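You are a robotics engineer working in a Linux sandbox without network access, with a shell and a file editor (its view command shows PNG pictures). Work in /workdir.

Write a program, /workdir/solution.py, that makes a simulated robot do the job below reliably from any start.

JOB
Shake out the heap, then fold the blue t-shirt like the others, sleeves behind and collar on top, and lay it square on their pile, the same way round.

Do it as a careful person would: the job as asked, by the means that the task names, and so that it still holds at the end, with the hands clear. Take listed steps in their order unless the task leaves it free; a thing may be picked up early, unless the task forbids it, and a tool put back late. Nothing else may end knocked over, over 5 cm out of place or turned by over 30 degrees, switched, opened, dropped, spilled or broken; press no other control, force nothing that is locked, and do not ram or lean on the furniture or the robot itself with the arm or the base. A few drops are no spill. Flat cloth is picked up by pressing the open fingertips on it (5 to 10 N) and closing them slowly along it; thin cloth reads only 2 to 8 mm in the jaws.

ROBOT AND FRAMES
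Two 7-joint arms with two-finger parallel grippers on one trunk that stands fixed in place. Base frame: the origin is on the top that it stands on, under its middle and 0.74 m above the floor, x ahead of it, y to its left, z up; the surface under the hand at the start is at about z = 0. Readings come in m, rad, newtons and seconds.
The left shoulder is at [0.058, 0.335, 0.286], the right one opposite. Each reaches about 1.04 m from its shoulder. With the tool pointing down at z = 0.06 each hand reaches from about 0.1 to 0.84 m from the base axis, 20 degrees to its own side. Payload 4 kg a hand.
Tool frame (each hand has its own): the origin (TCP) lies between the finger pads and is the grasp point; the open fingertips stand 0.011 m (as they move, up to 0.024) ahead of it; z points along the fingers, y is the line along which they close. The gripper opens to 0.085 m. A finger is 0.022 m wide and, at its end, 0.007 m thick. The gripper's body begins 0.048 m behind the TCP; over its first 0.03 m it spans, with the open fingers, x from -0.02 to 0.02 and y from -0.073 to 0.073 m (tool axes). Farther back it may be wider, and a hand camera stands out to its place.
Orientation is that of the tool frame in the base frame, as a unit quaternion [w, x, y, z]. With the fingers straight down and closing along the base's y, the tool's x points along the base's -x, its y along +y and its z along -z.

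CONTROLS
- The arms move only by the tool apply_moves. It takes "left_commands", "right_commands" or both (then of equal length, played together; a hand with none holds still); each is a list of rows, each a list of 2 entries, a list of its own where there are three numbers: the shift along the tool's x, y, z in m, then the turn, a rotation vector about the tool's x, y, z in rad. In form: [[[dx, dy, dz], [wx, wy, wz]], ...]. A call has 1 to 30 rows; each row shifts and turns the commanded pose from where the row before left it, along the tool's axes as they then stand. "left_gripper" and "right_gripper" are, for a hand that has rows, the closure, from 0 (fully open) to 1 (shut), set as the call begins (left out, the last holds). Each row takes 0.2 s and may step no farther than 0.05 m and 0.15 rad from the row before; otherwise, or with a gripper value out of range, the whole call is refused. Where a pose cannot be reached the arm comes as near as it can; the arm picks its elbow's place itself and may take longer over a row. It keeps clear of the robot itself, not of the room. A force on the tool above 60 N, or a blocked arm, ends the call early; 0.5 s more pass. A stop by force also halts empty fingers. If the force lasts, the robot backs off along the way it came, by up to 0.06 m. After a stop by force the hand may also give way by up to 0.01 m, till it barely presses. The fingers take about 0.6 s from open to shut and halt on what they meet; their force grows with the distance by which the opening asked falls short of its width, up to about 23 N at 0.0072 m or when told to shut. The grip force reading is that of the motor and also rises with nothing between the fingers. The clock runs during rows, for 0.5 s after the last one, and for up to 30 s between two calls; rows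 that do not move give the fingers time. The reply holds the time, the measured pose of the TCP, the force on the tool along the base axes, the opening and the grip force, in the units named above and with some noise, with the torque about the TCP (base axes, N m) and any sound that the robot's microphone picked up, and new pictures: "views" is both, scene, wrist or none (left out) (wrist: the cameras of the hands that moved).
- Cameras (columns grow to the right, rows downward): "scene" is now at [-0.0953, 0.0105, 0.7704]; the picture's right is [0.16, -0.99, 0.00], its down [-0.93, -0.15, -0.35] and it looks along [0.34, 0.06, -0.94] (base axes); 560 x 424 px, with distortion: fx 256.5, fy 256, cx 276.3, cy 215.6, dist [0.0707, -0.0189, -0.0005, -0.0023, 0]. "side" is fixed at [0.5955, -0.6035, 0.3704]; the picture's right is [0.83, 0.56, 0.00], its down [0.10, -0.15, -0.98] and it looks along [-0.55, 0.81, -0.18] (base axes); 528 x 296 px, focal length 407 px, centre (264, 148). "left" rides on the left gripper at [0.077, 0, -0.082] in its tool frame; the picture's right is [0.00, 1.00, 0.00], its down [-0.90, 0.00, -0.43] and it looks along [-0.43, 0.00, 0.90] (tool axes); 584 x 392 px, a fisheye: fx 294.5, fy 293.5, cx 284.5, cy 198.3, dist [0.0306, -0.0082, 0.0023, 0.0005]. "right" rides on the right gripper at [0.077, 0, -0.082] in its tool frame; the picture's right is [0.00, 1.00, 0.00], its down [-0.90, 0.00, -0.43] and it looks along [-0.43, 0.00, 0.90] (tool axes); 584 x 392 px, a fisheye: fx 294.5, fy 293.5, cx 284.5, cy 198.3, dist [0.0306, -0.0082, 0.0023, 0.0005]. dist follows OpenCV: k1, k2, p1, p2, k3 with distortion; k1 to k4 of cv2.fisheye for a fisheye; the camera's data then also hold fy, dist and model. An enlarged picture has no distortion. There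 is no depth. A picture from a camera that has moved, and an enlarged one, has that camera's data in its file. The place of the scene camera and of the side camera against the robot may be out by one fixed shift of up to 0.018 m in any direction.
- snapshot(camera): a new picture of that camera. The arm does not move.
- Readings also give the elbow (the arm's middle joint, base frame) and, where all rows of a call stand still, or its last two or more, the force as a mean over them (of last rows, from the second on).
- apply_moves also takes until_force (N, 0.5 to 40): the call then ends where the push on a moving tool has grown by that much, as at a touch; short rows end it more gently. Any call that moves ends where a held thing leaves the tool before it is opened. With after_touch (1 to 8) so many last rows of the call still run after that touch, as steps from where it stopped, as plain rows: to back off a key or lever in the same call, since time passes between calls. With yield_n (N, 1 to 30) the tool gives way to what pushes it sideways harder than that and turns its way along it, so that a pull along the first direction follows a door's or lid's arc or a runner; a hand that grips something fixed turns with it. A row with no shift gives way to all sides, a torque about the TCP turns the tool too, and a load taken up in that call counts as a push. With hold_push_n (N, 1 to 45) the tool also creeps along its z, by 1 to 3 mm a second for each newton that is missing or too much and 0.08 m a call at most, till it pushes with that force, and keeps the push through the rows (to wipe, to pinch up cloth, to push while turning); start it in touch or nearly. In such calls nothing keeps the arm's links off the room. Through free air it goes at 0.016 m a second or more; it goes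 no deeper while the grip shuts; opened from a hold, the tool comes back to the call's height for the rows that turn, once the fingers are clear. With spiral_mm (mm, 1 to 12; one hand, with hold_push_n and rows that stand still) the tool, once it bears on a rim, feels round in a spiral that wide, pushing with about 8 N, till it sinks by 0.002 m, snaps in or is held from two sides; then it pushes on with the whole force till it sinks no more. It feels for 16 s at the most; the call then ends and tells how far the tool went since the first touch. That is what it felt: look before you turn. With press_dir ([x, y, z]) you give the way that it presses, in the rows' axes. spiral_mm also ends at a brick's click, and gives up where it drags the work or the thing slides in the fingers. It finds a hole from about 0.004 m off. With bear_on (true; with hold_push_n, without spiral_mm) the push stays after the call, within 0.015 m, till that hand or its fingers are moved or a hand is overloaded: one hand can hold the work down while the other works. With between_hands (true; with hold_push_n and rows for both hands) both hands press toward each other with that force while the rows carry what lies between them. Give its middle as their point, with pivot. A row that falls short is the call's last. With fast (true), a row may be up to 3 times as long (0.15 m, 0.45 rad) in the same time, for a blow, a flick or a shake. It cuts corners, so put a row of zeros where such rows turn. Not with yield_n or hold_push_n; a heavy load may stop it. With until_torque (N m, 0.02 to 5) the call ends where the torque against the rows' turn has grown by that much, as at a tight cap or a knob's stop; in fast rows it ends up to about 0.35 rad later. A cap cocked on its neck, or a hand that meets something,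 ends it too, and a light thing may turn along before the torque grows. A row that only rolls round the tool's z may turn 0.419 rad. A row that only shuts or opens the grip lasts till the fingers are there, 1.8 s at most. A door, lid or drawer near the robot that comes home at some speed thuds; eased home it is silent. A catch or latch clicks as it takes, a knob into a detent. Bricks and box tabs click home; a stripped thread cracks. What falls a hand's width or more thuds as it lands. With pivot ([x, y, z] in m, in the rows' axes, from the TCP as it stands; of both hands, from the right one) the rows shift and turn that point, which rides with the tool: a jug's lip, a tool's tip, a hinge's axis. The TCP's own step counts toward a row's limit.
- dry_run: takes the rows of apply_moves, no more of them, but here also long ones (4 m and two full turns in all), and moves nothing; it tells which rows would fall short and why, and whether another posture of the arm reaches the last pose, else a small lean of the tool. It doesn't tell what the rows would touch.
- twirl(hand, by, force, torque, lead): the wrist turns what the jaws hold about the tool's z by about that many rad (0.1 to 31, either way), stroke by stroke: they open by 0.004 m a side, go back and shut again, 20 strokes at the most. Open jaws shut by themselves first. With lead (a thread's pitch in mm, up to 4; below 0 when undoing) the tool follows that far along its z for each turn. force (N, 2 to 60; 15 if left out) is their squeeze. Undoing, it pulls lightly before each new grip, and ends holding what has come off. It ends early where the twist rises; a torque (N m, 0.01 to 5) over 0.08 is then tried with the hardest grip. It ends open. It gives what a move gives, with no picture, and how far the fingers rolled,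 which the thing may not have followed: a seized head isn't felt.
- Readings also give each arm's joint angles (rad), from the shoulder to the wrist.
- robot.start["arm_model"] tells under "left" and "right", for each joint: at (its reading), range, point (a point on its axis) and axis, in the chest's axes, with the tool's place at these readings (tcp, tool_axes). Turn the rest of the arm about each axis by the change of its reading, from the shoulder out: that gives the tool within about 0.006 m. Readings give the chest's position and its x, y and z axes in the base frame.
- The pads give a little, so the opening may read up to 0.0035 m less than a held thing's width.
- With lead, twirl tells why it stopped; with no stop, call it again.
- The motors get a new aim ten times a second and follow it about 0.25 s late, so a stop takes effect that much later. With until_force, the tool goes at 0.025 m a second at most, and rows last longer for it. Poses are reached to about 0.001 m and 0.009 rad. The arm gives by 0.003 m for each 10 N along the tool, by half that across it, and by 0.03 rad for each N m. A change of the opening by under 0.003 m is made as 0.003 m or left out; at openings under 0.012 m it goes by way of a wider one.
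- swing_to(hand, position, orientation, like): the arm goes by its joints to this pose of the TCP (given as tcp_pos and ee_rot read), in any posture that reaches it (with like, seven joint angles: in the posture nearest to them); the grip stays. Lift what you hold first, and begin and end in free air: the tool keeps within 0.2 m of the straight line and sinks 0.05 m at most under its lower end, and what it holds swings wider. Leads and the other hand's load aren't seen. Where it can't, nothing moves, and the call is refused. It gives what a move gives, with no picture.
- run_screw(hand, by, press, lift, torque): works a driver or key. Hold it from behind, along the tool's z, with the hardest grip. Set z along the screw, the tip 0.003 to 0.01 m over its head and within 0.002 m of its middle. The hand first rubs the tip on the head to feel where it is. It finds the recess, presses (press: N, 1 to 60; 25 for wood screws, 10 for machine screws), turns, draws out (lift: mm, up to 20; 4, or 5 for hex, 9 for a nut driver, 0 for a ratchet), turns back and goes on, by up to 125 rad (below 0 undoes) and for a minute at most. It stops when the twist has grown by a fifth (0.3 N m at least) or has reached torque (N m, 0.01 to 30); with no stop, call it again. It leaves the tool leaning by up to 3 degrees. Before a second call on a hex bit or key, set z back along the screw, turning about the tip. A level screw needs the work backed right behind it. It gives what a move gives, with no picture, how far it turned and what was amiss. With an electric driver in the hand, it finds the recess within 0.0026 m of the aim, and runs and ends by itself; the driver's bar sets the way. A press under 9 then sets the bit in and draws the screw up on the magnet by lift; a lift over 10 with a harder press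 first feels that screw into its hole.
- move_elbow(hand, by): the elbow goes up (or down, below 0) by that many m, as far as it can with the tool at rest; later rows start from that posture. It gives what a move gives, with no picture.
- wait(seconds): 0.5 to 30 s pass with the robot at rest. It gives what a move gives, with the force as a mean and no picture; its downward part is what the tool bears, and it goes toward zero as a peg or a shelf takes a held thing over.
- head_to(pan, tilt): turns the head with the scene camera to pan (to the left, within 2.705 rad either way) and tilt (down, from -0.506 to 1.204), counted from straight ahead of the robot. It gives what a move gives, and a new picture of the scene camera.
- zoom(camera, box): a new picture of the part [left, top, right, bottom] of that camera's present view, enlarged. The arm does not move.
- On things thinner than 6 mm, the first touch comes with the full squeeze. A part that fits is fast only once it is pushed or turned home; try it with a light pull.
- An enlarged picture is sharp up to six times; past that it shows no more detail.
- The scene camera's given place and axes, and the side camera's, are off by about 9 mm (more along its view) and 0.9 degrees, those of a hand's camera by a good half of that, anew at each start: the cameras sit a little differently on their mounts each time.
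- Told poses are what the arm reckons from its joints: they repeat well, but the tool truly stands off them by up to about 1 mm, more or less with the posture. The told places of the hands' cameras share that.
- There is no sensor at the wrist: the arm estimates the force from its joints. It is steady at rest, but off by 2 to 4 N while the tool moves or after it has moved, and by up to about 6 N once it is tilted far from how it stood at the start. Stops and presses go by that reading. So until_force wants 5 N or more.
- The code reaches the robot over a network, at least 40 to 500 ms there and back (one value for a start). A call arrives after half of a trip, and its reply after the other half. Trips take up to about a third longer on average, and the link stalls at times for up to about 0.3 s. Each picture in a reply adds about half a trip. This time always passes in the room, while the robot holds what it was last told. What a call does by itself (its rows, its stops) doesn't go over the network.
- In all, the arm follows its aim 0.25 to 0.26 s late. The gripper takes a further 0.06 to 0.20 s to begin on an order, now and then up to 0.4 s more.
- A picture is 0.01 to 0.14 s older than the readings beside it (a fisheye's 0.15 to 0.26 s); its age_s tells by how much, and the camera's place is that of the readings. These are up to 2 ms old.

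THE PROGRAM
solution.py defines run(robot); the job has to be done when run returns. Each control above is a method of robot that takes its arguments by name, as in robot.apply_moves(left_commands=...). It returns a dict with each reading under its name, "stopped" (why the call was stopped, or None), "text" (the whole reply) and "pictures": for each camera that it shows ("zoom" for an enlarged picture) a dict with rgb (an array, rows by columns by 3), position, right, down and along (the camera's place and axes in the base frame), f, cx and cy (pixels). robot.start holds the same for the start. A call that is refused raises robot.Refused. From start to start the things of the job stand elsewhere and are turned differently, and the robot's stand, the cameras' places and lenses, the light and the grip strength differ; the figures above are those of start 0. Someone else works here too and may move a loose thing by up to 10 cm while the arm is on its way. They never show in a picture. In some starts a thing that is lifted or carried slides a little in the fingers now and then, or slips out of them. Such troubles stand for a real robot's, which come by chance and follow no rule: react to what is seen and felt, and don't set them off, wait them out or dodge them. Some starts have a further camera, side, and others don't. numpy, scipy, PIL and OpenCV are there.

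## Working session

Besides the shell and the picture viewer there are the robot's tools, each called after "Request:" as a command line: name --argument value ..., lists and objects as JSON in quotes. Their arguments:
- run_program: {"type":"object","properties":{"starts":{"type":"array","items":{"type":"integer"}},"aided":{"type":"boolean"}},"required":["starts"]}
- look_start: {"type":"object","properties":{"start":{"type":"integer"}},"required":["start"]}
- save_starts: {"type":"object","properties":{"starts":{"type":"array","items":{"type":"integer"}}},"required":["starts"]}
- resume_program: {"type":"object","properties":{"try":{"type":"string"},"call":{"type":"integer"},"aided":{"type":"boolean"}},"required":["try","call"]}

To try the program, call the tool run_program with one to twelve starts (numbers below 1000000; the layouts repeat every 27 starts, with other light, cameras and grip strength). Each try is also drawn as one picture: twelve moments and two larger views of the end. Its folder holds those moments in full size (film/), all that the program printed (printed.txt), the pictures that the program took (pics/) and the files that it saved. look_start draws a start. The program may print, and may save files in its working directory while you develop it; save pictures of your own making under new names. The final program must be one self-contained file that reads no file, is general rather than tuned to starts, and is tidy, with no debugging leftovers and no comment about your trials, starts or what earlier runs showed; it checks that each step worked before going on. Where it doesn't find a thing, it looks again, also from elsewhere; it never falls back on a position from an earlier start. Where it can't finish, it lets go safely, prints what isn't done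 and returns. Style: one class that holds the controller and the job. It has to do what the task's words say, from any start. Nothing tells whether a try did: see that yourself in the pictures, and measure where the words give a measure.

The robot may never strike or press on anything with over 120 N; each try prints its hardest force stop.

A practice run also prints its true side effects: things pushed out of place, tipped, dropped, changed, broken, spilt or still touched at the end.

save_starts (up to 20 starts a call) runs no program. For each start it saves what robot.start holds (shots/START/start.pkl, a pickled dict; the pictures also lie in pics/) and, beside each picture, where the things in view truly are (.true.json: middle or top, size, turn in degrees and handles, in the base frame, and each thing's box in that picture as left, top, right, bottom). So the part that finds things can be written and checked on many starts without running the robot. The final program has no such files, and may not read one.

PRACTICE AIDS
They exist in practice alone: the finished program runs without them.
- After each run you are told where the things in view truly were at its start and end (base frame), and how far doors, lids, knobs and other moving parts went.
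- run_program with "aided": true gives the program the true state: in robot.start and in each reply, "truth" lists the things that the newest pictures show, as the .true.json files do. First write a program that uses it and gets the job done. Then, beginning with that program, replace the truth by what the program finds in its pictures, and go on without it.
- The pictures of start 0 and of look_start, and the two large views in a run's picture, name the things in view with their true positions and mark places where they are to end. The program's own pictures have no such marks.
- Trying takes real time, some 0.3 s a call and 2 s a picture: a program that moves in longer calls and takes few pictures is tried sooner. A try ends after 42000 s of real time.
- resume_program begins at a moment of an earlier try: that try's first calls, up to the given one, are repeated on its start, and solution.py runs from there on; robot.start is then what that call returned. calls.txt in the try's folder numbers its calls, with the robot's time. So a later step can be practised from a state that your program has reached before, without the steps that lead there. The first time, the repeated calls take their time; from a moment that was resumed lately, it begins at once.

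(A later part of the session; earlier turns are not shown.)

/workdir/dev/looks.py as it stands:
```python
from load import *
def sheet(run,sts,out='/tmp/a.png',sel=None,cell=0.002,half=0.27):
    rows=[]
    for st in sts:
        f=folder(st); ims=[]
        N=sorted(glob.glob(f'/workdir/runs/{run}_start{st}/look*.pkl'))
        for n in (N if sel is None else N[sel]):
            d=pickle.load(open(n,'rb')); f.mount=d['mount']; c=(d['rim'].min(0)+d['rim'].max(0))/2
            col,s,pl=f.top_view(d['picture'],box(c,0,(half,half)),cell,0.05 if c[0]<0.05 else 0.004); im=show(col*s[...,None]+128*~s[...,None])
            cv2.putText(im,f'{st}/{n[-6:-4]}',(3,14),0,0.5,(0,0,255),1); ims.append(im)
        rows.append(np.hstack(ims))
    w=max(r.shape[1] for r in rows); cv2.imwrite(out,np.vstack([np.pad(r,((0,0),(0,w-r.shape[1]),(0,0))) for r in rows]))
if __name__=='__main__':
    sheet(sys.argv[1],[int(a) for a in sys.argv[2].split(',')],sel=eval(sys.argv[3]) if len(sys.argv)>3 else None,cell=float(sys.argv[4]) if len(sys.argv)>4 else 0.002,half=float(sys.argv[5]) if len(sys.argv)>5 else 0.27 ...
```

```bash
cd /workdir/runs; for d in 008_*; do echo $d; cat $d/printed.txt; ls $d | tr '\n' ' '; echo; done; head -120 008_start28/log.txt | cut -c1-220
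```

```text
008_start28
['0.19/22', 'ends', '0.62/4', 'hem', '1.01/4', 'strip [0.435 0.177]', 'packet [0.207 0.189]', 'on pile [0.228 0.174] off [ 0.019 -0.007] turn -0.09']
real 3878 clock 364.4
calls.txt film film.png log.txt look01.pkl look02.pkl look03.pkl look04.pkl look05.pkl look06.pkl look07.pkl pics printed.txt self.pkl solution.py 
008_start31
['0.19/29', 'ends', '0.67/4', 'hem', '0.95/1', 'strip [0.423 0.189]', 'packet [0.222 0.204]', 'on pile [0.219 0.183] off [0.013 0.002] turn 0.16']
real 4497 clock 432.2
calls.txt film film.png log.txt look01.pkl look02.pkl look03.pkl look04.pkl look05.pkl look06.pkl look07.pkl pics printed.txt self.pkl solution.py 
008_start32
['0.19/24', 'ends', '0.63/4', 'hem', '1.02/3', 'a:the cloth was not caught', 'a:the cloth was not caught', 'strip [0.432 0.252]', 'packet [0.201 0.267]', 'on pile [0.186 0.177] off [0.002 0.006] turn 0.09']
real 3917 clock 407.9
calls.txt film film.png log.txt look01.pkl look02.pkl look03.pkl look04.pkl look05.pkl look06.pkl look07.pkl look08.pkl look09.pkl pics printed.txt self.pkl solution.py 
008_start43
['0.18/22', 'ends', '0.52/4', 'hem', '0.99/3', 'strip [0.432 0.186]', 'packet [0.201 0.189]', 'on pile [0.234 0.159] off [ 0.028 -0.002] turn -0.24']
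real 3854 clock 362.5
calls.txt film film.png log.txt look01.pkl look02.pkl look03.pkl look04.pkl look05.pkl look06.pkl look07.pkl pics printed.txt self.pkl solution.py 
008_start46
['0.12/40', 'ends', '0.30/13', 'ends', '0.45/8', 'hem', '0.45/10', 'ends', '0.33/11']
real 4691 clock 416.6
calls.txt film film.png log.txt look01.pkl look02.pkl look03.pkl look04.pkl look05.pkl pics printed.txt self.pkl solution.py 
008_start51
['0.19/40', 'ends', '0.64/4', 'hem', '1.00/4', 'strip [0.435 0.186]', 'packet [0.207 0.189]', 'on pile [0.204 0.192] off [ 0.023 -0.011] turn -0.02']
real 4191 clock 401.6
calls.txt film film.png log.txt look01.pkl look02.pkl look03.pkl look04.pkl look05.pkl look06.pkl look07.pkl pics printed.txt self.pkl solution.py 
{'HEAP_INSET': 0.016, 'HEM_ALONG': True, 'HEM_GAP': 0.03, 'SIDE_GAP': 0.03, 'END_GAP': 0.04, 'PACKET_INSET': 0.02, 'PACKET_GAP': 0.05}
1 apply_moves[2] park<survey<trial clock 1.0 real 3/3 
     l tip [0.4675, 0.2757, 0.3321] yaw/lean [0.0, 0.0, 0.0] F [0.1, -0.1, 0.0] gap 0.0852 0.1 [-0.7, 0.6, -1.4, 1.4, 0.6, 1.6, 2.5]
     T ([[0.275, -0.02, 0.002], [0.226, 0.021, 0.002], [0.263, 0.131, 0.001], [0.209, -0.063, 0.001]], [0.173, 0.109, 0.002], 0.2, 0.116)
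2 apply_moves[2] park<survey<trial clock 1.9 real 3/6 
     r tip [0.4445, -0.1174, 0.2968] yaw/lean [6.28, 0.0, -0.0] F [0.0, 0.0, 0.0] gap 0.0852 0.1 [0.0, 0.4, -0.7, 1.4, 0.2, 1.4, 2.4]
3 swing_to[] swing<park<survey clock 6.3 real 11/17 
     l tip [0.1698, 0.5805, 0.2795] yaw/lean [1.7, -0.0, -0.0] F [0.3, -0.5, 0.6] gap 0.0852 0.0 [-1.2, -0.1, -0.1, 1.9, -0.0, 1.3, 2.6]
4 swing_to[] swing<park<survey clock 10.0 real 10/27 
     r tip [0.1696, -0.5801, 0.2801] yaw/lean [4.59, 0.0, -0.0] F [1.0, 0.0, -1.7] gap 0.0852 0.0 [-1.0, -0.1, 0.1, 1.9, 0.0, 1.3, 2.6]
5 head_to[] turn_head<survey<trial clock 11.1 real 4/30 
6 snapshot[] picture<turn_head<survey clock None real 1/32 
7 head_to[] turn_head<survey<trial clock 13.6 real 6/38 
8 snapshot[] picture<turn_head<survey clock None real 1/39 
9 zoom[] enlarged<survey<trial clock None real 1/41 
10 head_to[] turn_head<survey<trial clock 16.4 real 6/47 
11 snapshot[] picture<turn_head<survey clock None real 1/48 
12 zoom[] enlarged<survey<trial clock None real 1/49 
13 swing_to[] swing<set_out<close_ups clock 26.8 real 18/68 
     l tip [0.1703, 0.5795, 0.2797] yaw/lean [4.85, -0.0, -0.0] F [0.3, -0.1, 0.2] gap 0.0852 0.0 [-1.3, -0.1, -0.1, 1.9, -0.0, 1.3, -0.5]
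14 swing_to[] swing<set_out<close_ups clock 37.1 real 18/85 
     r tip [0.1705, -0.5796, 0.2797] yaw/lean [1.25, -0.0, -0.0] F [0.5, 0.8, -0.1] gap 0.0852 0.0 [-1.1, -0.1, 0.0, 1.9, -0.0, 1.3, -0.7]
  PLAN cost 6
15 apply_moves[16] follow<follow<set_out clock 41.7 real 9/94 
     l tip [0.2968, 0.1837, 0.2101] yaw/lean [3.15, -0.0, 0.01] F [-1.0, 0.6, 0.0] gap 0.0852 0.0 [-0.4, 0.1, -1.0, 2.1, 0.1, 1.0, -0.6]
     r tip [0.297, -0.118, 0.21] yaw/lean [3.14, 0.01, -0.02] F [1.2, 0.4, 0.4] gap 0.0852 0.0 [-0.2, 0.3, -1.1, 2.0, 0.3, 1.1, -1.0]
16 wait[] close_ups<survey<trial clock 42.8 real 2/96 
17 snapshot[] picture<close_ups<survey clock None real 2/98 
18 snapshot[] picture<close_ups<survey clock None real 2/100 
19 apply_moves[20] follow<follow<close_ups clock 48.2 real 9/109 
     l tip [0.3562, 0.2041, 0.2902] yaw/lean [5.91, -0.0, 0.25] F [-2.3, -0.7, -0.1] gap 0.0852 0.1 [-0.4, 0.0, -0.6, 1.9, -0.3, 1.2, -2.8]
     r tip [0.3553, -0.1351, 0.29] yaw/lean [0.42, 0.0, -0.36] F [2.0, 0.3, -0.9] gap 0.0852 0.1 [-0.3, 0.1, -0.5, 1.9, -0.3, 1.2, -2.8]
20 wait[] close_ups<survey<trial clock 49.3 real 2/112 
21 snapshot[] picture<close_ups<survey clock None real 2/114 
22 snapshot[] picture<close_ups<survey clock None real 2/115 
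23 apply_moves[12] follow<follow<close_ups clock 53.2 real 7/122 
     l tip [0.1699, 0.579, 0.2818] yaw/lean [6.77, -0.06, 0.09] F [-1.0, -0.5, -0.5] gap 0.0852 0.0 [-1.1, -0.0, 0.2, 1.9, -0.1, 1.3, -2.3]
     r tip [0.1713, -0.5803, 0.2804] yaw/lean [-0.47, -0.05, -0.12] F [1.8, 1.1, -1.2] gap 0.0852 0.0 [-1.0, 0.0, 0.3, 1.9, -0.1, 1.4, -2.3]
table namespace(centre=array([0.10120963, 0.08697413]), angle=np.float64(0.7853981633974483), half=array([0.399, 0.6  ]), height=0.0) pile namespace(centre=array([-0.12801366,  0.45106571]), angle=np.float64(0.7592182246
        0.00209368,  0.00505124, -0.00017352, -0.0071916 ]), 'left': array([ 4.86180378e-03,  1.42763112e-03,  1.21690501e-03,  2.60998236e-03,
        3.52163833e-03, -1.29009498e-03, -4.56468911e-08,  1.06603148e-07,
        1.17922654e-08]), 'right': array([-9.42014174e-03, -7.63001172e-03, -1.15093025e-02, -1.49433426e-03,
        1.65597615e-03,  2.68695526e-03,  3.75376493e-08, -1.06176773e-07,
       -3.91453805e-08])}
24 snapshot[] picture<make_room<trial clock None real 10/138 
  PLANS [0, 0, 2, 134, 135] of 8 0.9s
25 swing_to[] swing<set_out<slide_basin clock 65.5 real 12/152 
     r tip [0.1707, -0.5794, 0.2799] yaw/lean [0.76, 0.0, -0.0] F [1.2, 1.1, -1.5] gap 0.0852 0.2 [-1.1, -0.1, 0.1, 1.9, 0.0, 1.3, -1.2]
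  PLAN cost 0
26 apply_moves[15] follow<follow<set_out clock 69.8 real 9/162 
     r tip [0.5116, -0.0924, 0.135] yaw/lean [2.39, -0.0, 0.0] F [-0.4, 0.6, -1.6] gap 0.0504 0.0 [0.1, 0.7, -0.7, 1.5, 0.5, 1.1, -1.6]
27 apply_moves[3] follow<follow<slide_basin clock 71.7 real 4/165 
     r tip [0.5126, -0.089, 0.0603] yaw/lean [2.4, -0.0, -0.0] F [1.3, 0.5, -1.6] gap 0.05 0.1 [0.1, 0.8, -0.6, 1.6, 0.6, 0.9, -1.7]
28 apply_moves[1] slide_basin<make_room<trial clock 72.9 real 5/171 
     r tip [0.5125, -0.0893, 0.0601] yaw/lean [2.4, 0.0, -0.0] F [0.8, -0.4, -2.2] gap 0.004 36.7 [0.1, 0.8, -0.6, 1.6, 0.6, 0.9, -1.7]
29 apply_moves[24] follow<follow<slide_basin clock 78.2 real 16/187 
     r tip [0.1871, -0.5716, 0.0605] yaw/lean [2.36, -0.0, -0.0] F [0.8, 1.1, -0.6] gap 0.004 36.2 [-1.7, 0.5, -0.8, 2.3, 0.7, 0.5, -0.4]
30 apply_moves[9] follow<follow<slide_basin clock 81.2 real 7/194 
     r tip [0.1718, -0.5796, 0.2805] yaw/lean [2.28, -0.0, 0.0] F [0.6, -0.1, -1.2] gap 0.0348 0.0 [-2.4, -0.1, -1.1, 1.9, -0.1, 1.3, 0.5]
basin namespace(centre=array([ 0.26211889, -0.49457873]), angle=np.float64(2.356194490192345), half=array([0.1475, 0.1125]), height=0.085) {'name': 'washing basin', 'centre': [0.266, -0.494, 0.043], 'size': [0.295, 0.225
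31 snapshot[] picture<turn_head<look clock None real 2/196 
32 zoom[] enlarged<look<look clock None real 2/198 
33 swing_to[] swing<set_out<close_ups clock 88.1 real 15/213 
     l tip [0.1698, 0.5798, 0.2796] yaw/lean [4.87, -0.0, -0.0] F [-1.6, -1.2, 0.8] gap 0.0852 0.1 [-1.1, -0.1, 0.0, 1.9, 0.0, 1.3, -0.6]
34 swing_to[] swing<set_out<close_ups clock 92.3 real 9/222 
     r tip [0.17, -0.5801, 0.2799] yaw/lean [1.25, -0.0, 0.0] F [1.4, -0.1, -0.9] gap 0.0348 0.0 [-1.2, -0.1, -0.0, 1.9, -0.0, 1.3, -0.7]
  PLAN cost 0
35 apply_moves[16] follow<follow<set_out clock 96.3 real 8/230 
     l tip [0.2932, 0.1809, 0.2102] yaw/lean [3.14, -0.0, -0.0] F [-0.6, 0.5, 0.6] gap 0.0852 0.1 [-0.4, 0.1, -1.0, 2.1, 0.1, 1.0, -0.7]
     r tip [0.2922, -0.1183, 0.2102] yaw/lean [3.14, -0.0, -0.0] F [0.3, -0.1, -2.0] gap 0.0348 0.1 [-0.2, 0.3, -1.2, 2.0, 0.3, 1.1, -1.0]
36 wait[] close_ups<look<look clock 97.4 real 3/234 
37 snapshot[] picture<close_ups<look clock None real 2/235 
38 snapshot[] picture<close_ups<look clock None real 2/237 
39 apply_moves[16] follow<follow<close_ups clock 101.5 real 10/247 
     l tip [0.17, 0.5807, 0.2789] yaw/lean [4.87, 0.01, 0.0] F [-0.1, -0.6, 0.9] gap 0.0852 0.1 [-1.1, -0.1, 0.0, 1.9, 0.0, 1.3, -0.6]
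     r tip [0.17, -0.5805, 0.2817] yaw/lean [1.24, 0.0, -0.0] F [1.9, -0.2, -0.5] gap 0.0348 0.0 [-1.2, -0.1, -0.0, 1.9, 0.0, 1.3, -0.7]
40 snapshot[] picture<look<look clock None real 2/249 
  LOOK 1 share 0.19 printed False {'name': 'blue t-shirt', 'centre': [0.224, 0.033, 0.033], 'corners': [[0.254, -0.085, 0.004], [0.31, 0.099, 0.008], [0.194, 0.138, 0.03], [0.162, -0.033, 0.004]], 'top_z': 0.116, 'own_co
  STATE misfit 0.0219 L 0.144 namespace(centre=array([ 0.16777855, -0.02922092]), angle=np.float64(0.05479406620496141), half=array([0., 0.]), height=0.0)
  PLANS [2] of 1 0.1s
41 swing_to[] swing<set_out<pinch clock 107.8 real 16/265 
     l tip [0.1698, 0.5797, 0.28] yaw/lean [6.68, -0.03, 0.04] F [-1.9, -0.4, 0.4] gap 0.0852 0.0 [-1.2, -0.0, 0.0, 1.9, -0.0, 1.3, -2.3]
42 swing_to[] swing<set_out<pinch clock 113.3 real 13/278 
     r tip [0.1701, -0.5801, 0.2799] yaw/lean [-0.46, -0.03, -0.05] F [1.0, 0.9, -1.1] gap 0.0348 0.0 [-1.2, -0.0, -0.0, 1.9, -0.0, 1.3, -2.4]
  PLAN cost 2
43 apply_moves[15] follow<follow<set_out clock 117.3 real 10/288 
     l tip [0.2335, 0.1286, 0.1499] yaw/lean [4.7, 0.02, 0.05] F [-1.0, 0.1, 0.0] gap 0.0396 0.1 [-0.2, 0.2, -1.1, 2.2, 0.2, 0.8, -2.7]
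     r tip [0.2357, -0.0676, 0.1512] yaw/lean [1.61, 0.04, -0.06] F [0.7, 0.6, -2.0] gap 0.04 0.0 [0.1, 0.4, -1.1, 2.1, 0.3, 0.8, -2.9]
44 apply_moves[3] follow<follow<pinch clock 118.7 real 8/296 
     l tip [0.2342, 0.1297, 0.0404] yaw/lean [4.72, 0.01, 0.03] F [-1.5, 0.7, 0.7] gap 0.0396 0.0 [0.4, 0.5, -0.5, 2.4, 0.6, 0.4, -3.1]
     r tip [0.237, -0.0688, 0.0399] yaw/lean [1.59, 0.0, -0.06] F [2.5, 1.1, -1.4] gap 0.04 0.0 [0.6, 0.5, -0.4, 2.3, 0.5, 0.4, -3.0]
45 apply_moves[2] follow<follow<pinch clock 119.6 real 19/315 
     l tip [0.2344, 0.1286, 0.0075] yaw/lean [4.72, -0.01, 0.0] F [-0.9, -0.8, -0.1] gap 0.0396 0.0 [0.7, 0.5, -0.2, 2.4, 0.6, 0.2, -3.1]
     r tip [0.2357, -0.0689, 0.0082] yaw/lean [1.59, -0.0, -0.06] F [1.5, 1.2, -0.4] gap 0.04 0.0 [0.8, 0.6, -0.2, 2.3, 0.4, 0.2, -2.9]
     T ([[0.275, -0.02, 0.002], [0.226, 0.021, 0.002], [0.263, 0.131, 0.001], [0.209, -0.062, 0.001]], [0.173, 0.109, 0.002], 0.2, 0.115)
46 apply_moves[3] pinch<hang_up<shake_by_ends clock 120.8 real 40/355 
     l tip [0.2347, 0.1288, 0.002] yaw/lean [4.72, -0.01, 0.01] F [-1.1, -1.1, 2.0] gap 0.0396 0.1 [0.7, 0.6, -0.2, 2.4, 0.6, 0.2, -3.1]
     r tip [0.2359, -0.0684, 0.0031] yaw/lean [1.59, -0.0, -0.06] F [1.7, 0.8, 4.9] gap 0.04 0.1 [0.8, 0.6, -0.2, 2.3, 0.4, 0.2, -2.9]
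     T ([[0.275, -0.02, 0.002], [0.226, 0.022, 0.002], [0.264, 0.131, 0.001], [0.209, -0.062, 0.0]], [0.173, 0.11, 0.001], 0.2, 0.114)
47 apply_moves[1] pinch<hang_up<shake_by_ends clock 122.5 real 74/430 
     l tip [0.2342, 0.1281, 0.0028] yaw/lean [4.72, -0.01, 0.01] F [-1.7, -0.8, 6.3] gap 0.0052 28.0 [0.7, 0.6, -0.2, 2.4, 0.6, 0.2, -3.1]
     r tip [0.2354, -0.0679, 0.0045] yaw/lean [1.59, -0.0, -0.06] F [0.7, 1.8, 6.9] gap 0.006 24.1 [0.8, 0.6, -0.2, 2.3, 0.4, 0.2, -2.9]
     T ([[0.275, -0.02, 0.002], [0.226, 0.021, 0.002], [0.245, 0.131, 0.001], [0.224, -0.061, 0.0]], [0.175, 0.114, 0.002], 0.18, 0.108)
48 apply_moves[12] follow<follow<hang_up clock 125.7 real 113/543 
     l tip [0.3827, 0.0693, 0.4665] yaw/lean [4.69, 0.02, 0.11] F [-0.7, 0.0, 0.0] gap 0.0052 27.4 [0.2, 0.3, -0.6, 1.0, 0.1, 1.9, -2.3]
     r tip [0.3791, -0.1289, 0.4669] yaw/lean [1.58, 0.01, -0.12] F [-0.1, 1.5, -1.5] gap 0.006 24.2 [0.3, 0.2, -0.2, 1.1, -0.1, 1.8, -2.1]
     T ([[0.382, -0.108, 0.238], [0.355, 0.003, 0.279], [0.381, 0.072, 0.455], [0.378, -0.124, 0.448]], [0.35, -0.018, 0.29], 0.15, 0.486)
49 apply_moves[16] hang_up<shake_by_ends<trial clock 131.3 real 166/709 STOP stopped in row 14 (left hand): the force on the tool changed by as much as was asked; the commanded pose now lies on the row's line, as far alo
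     l tip [0.3819, 0.1838, 0.4687] yaw/lean [4.69, 0.01, 0.12] F [-1.3, -4.7, 0.8] gap 0.0052 27.3 [-0.1, 0.1, -0.5, 1.1, -0.0, 1.8, -2.0]
     r tip [0.3782, -0.2438, 0.4673] yaw/lean [1.58, 0.01, -0.12] F [1.3, 5.6, -1.0] gap 0.006 24.2 [0.1, 0.1, -0.0, 1.2, -0.1, 1.9, -1.7]
     T ([[0.395, -0.203, 0.242], [0.398, 0.071, 0.228], [0.38, 0.186, 0.458], [0.383, -0.235, 0.449]], [0.381, -0.032, 0.358], 0.14, 0.487)
50 apply_moves[8] hang_up<shake_by_ends<trial clock 133.5 real 68/777 
     l tip [0.3822, 0.1784, 0.4684] yaw/lean [4.69, 0.01, 0.11] F [-1.0, -3.7, 0.2] gap 0.0052 27.8 [-0.1, 0.1, -0.5, 1.1, -0.0, 1.8, -2.0]
     r tip [0.3793, -0.2386, 0.467] yaw/lean [1.58, 0.01, -0.12] F [2.1, 3.1, -1.0] gap 0.006 23.9 [0.1, 0.1, -0.0, 1.2, -0.1, 1.9, -1.8]
     T ([[0.407, -0.211, 0.233], [0.394, 0.08, 0.221], [0.379, 0.181, 0.457], [0.386, -0.231, 0.448]], [0.371, -0.034, 0.349], 0.18, 0.486)
  PLAN cost 17
51 apply_moves[22] follow<follow<lay_out clock 138.9 real 204/982 
     l tip [0.3117, 0.2285, 0.0114] yaw/lean [5.61, 0.27, 0.36] F [2.1, -1.9, 0.1] gap 0.0048 26.0 [-0.3, 0.7, -0.4, 2.2, -0.2, 0.5, -2.3]
     r tip [0.6416, -0.0294, 0.0112] yaw/lean [2.49, 0.05, 0.22] F [-0.1, 1.8, -0.6] gap 0.006 23.7 [0.6, 1.3, -0.0, 0.6, 0.2, 1.5, -1.2]
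     T ([[0.478, -0.19, 0.003], [0.238, -0.017, 0.007], [0.305, 0.222, 0.006], [0.628, -0.039, 0.002]], [0.406, 0.004, 0.006], 0.57, 0.032)
```

```bash
cd /workdir/dev; python3 looks.py 008 28,43,51 "slice(1,7)" 0.002 0.27; cp /tmp/a.png /tmp/b.png; grep LOOK ../runs/008_start28/log.txt | tail -2 | cut -c1-900; ls ../runs/008_start28/pics | tr '\n' ' '
```

```text
  LOOK 6 share 0.27 printed False {'name': 'blue t-shirt', 'centre': [0.436, 0.034, 0.015], 'corners': [[0.456, -0.089, 0.02], [0.565, 0.091, 0.006], [0.432, 0.175, 0.026], [0.31, 0.023, 0.02]], 'top_z': 0.054, 'own_corners': [[0.565, 0.091, 0.006], [0.432, 0.175, 0.026], [0.405, 0.069, 0.01], [0.456, -0.01, 0.013]], 'lies_open': 0.26, 'neck': [0.499, 0.11, 0.002]}
  LOOK 7 share 0.26 printed True {'name': 'blue t-shirt', 'centre': [-0.12, 0.453, 0.06], 'corners': [[0.037, 0.463, 0.032], [-0.091, 0.572, 0.043], [-0.251, 0.45, 0.067], [-0.15, 0.358, 0.062]], 'top_z': 0.095, 'own_corners': [[-0.116, 0.526, 0.047], [-0.094, 0.486, 0.048], [-0.01, 0.506, 0.013], [-0.17, 0.453, 0.063]], 'lies_open': 0.25, 'neck': [-0.055, 0.529, 0.043]}
000_left.json 000_left.png 000_right.json 000_right.png 000_scene.json 000_scene.png 000_side.json 000_side.png 006_scene.json 006_scene.png 007_scene.json 007_scene.png 008_scene.json 008_scene.png 009_scene.json 009_scene.png 010_zoom.json 010_zoom.png 011_scene.json 011_scene.png 012_scene.json 012_scene.png 013_zoom.json 013_zoom.png 021_left.json 021_left.png 022_right.json 022_right.png 026_left.json 026_left.png 027_right.json 027_right.png 029_scene.json 029_scene.png 039_scene.json 039_scene.png 040_zoom.json 040_zoom.png 047_left.json 047_left.png 048_right.json 048_right.png 051_scene.json 051_scene.png 055_scene.json 055_scene.png 065_left.json 065_left.png 065_right.json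 065_right.png 065_scene.json 065_scene.png 069_scene.json 069_scene.png 070_zoom.json 070_zoom.png 074_scene.json 074_scene.png 083_scene.json 083_scene.png 084_left.json 084_left.png 084_right.json 084_right.png 084_scene.json 084_scene.png 087_scene.json 087_scene.png 088_zoom.json 088_zoom.png 091_scene.json 091_scene.png 096_left.json 096_left.png 097_right.json 097_right.png 098_left.json 098_left.png 098_right.json 098_right.png 098_scene.json 098_scene.png 099_left.json 099_left.png 099_right.json 099_right.png 099_scene.json 099_scene.png 102_scene.json 102_scene.png 103_zoom.json 103_zoom.png 106_scene.json 106_scene.png 111_left.json 111_left.png 112_right.json 112_right.png 113_left.json 113_left.png 113_right.json 113_right.png 113_scene.json 113_scene.png 114_left.json 114_left.png 114_right.json 114_right.png 114_scene.json 114_scene.png 117_scene.json 117_scene.png 118_zoom.json 118_zoom.png 122_scene.json 122_scene.png 127_left.json 127_left.png 128_right.json 128_right.png 129_left.json 129_left.png 129_right.json 129_right.png 129_scene.json 129_scene.png 130_left.json 130_left.png 130_right.json 130_right.png 130_scene.json 130_scene.png 133_scene.json 133_scene.png 134_zoom.json 134_zoom.png 136_scene.json 136_scene.png 141_left.json 141_left.png 142_left.json 142_left.png 142_scene.json 142_scene.png 143_left.json 143_left.png 143_scene.json 143_scene.png 144_scene.json 144_scene.png 145_scene.json 145_scene.png 146_left.json 146_left.png 146_scene.json 146_scene.png 147_left.json 147_left.png 147_scene.json 147_scene.png 148_left.json 148_left.png 148_scene.json 148_scene.png 149_left.json 149_left.png 149_scene.json 149_scene.png 154_scene.json 154_scene.png 155_zoom.json 155_zoom.png 
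```

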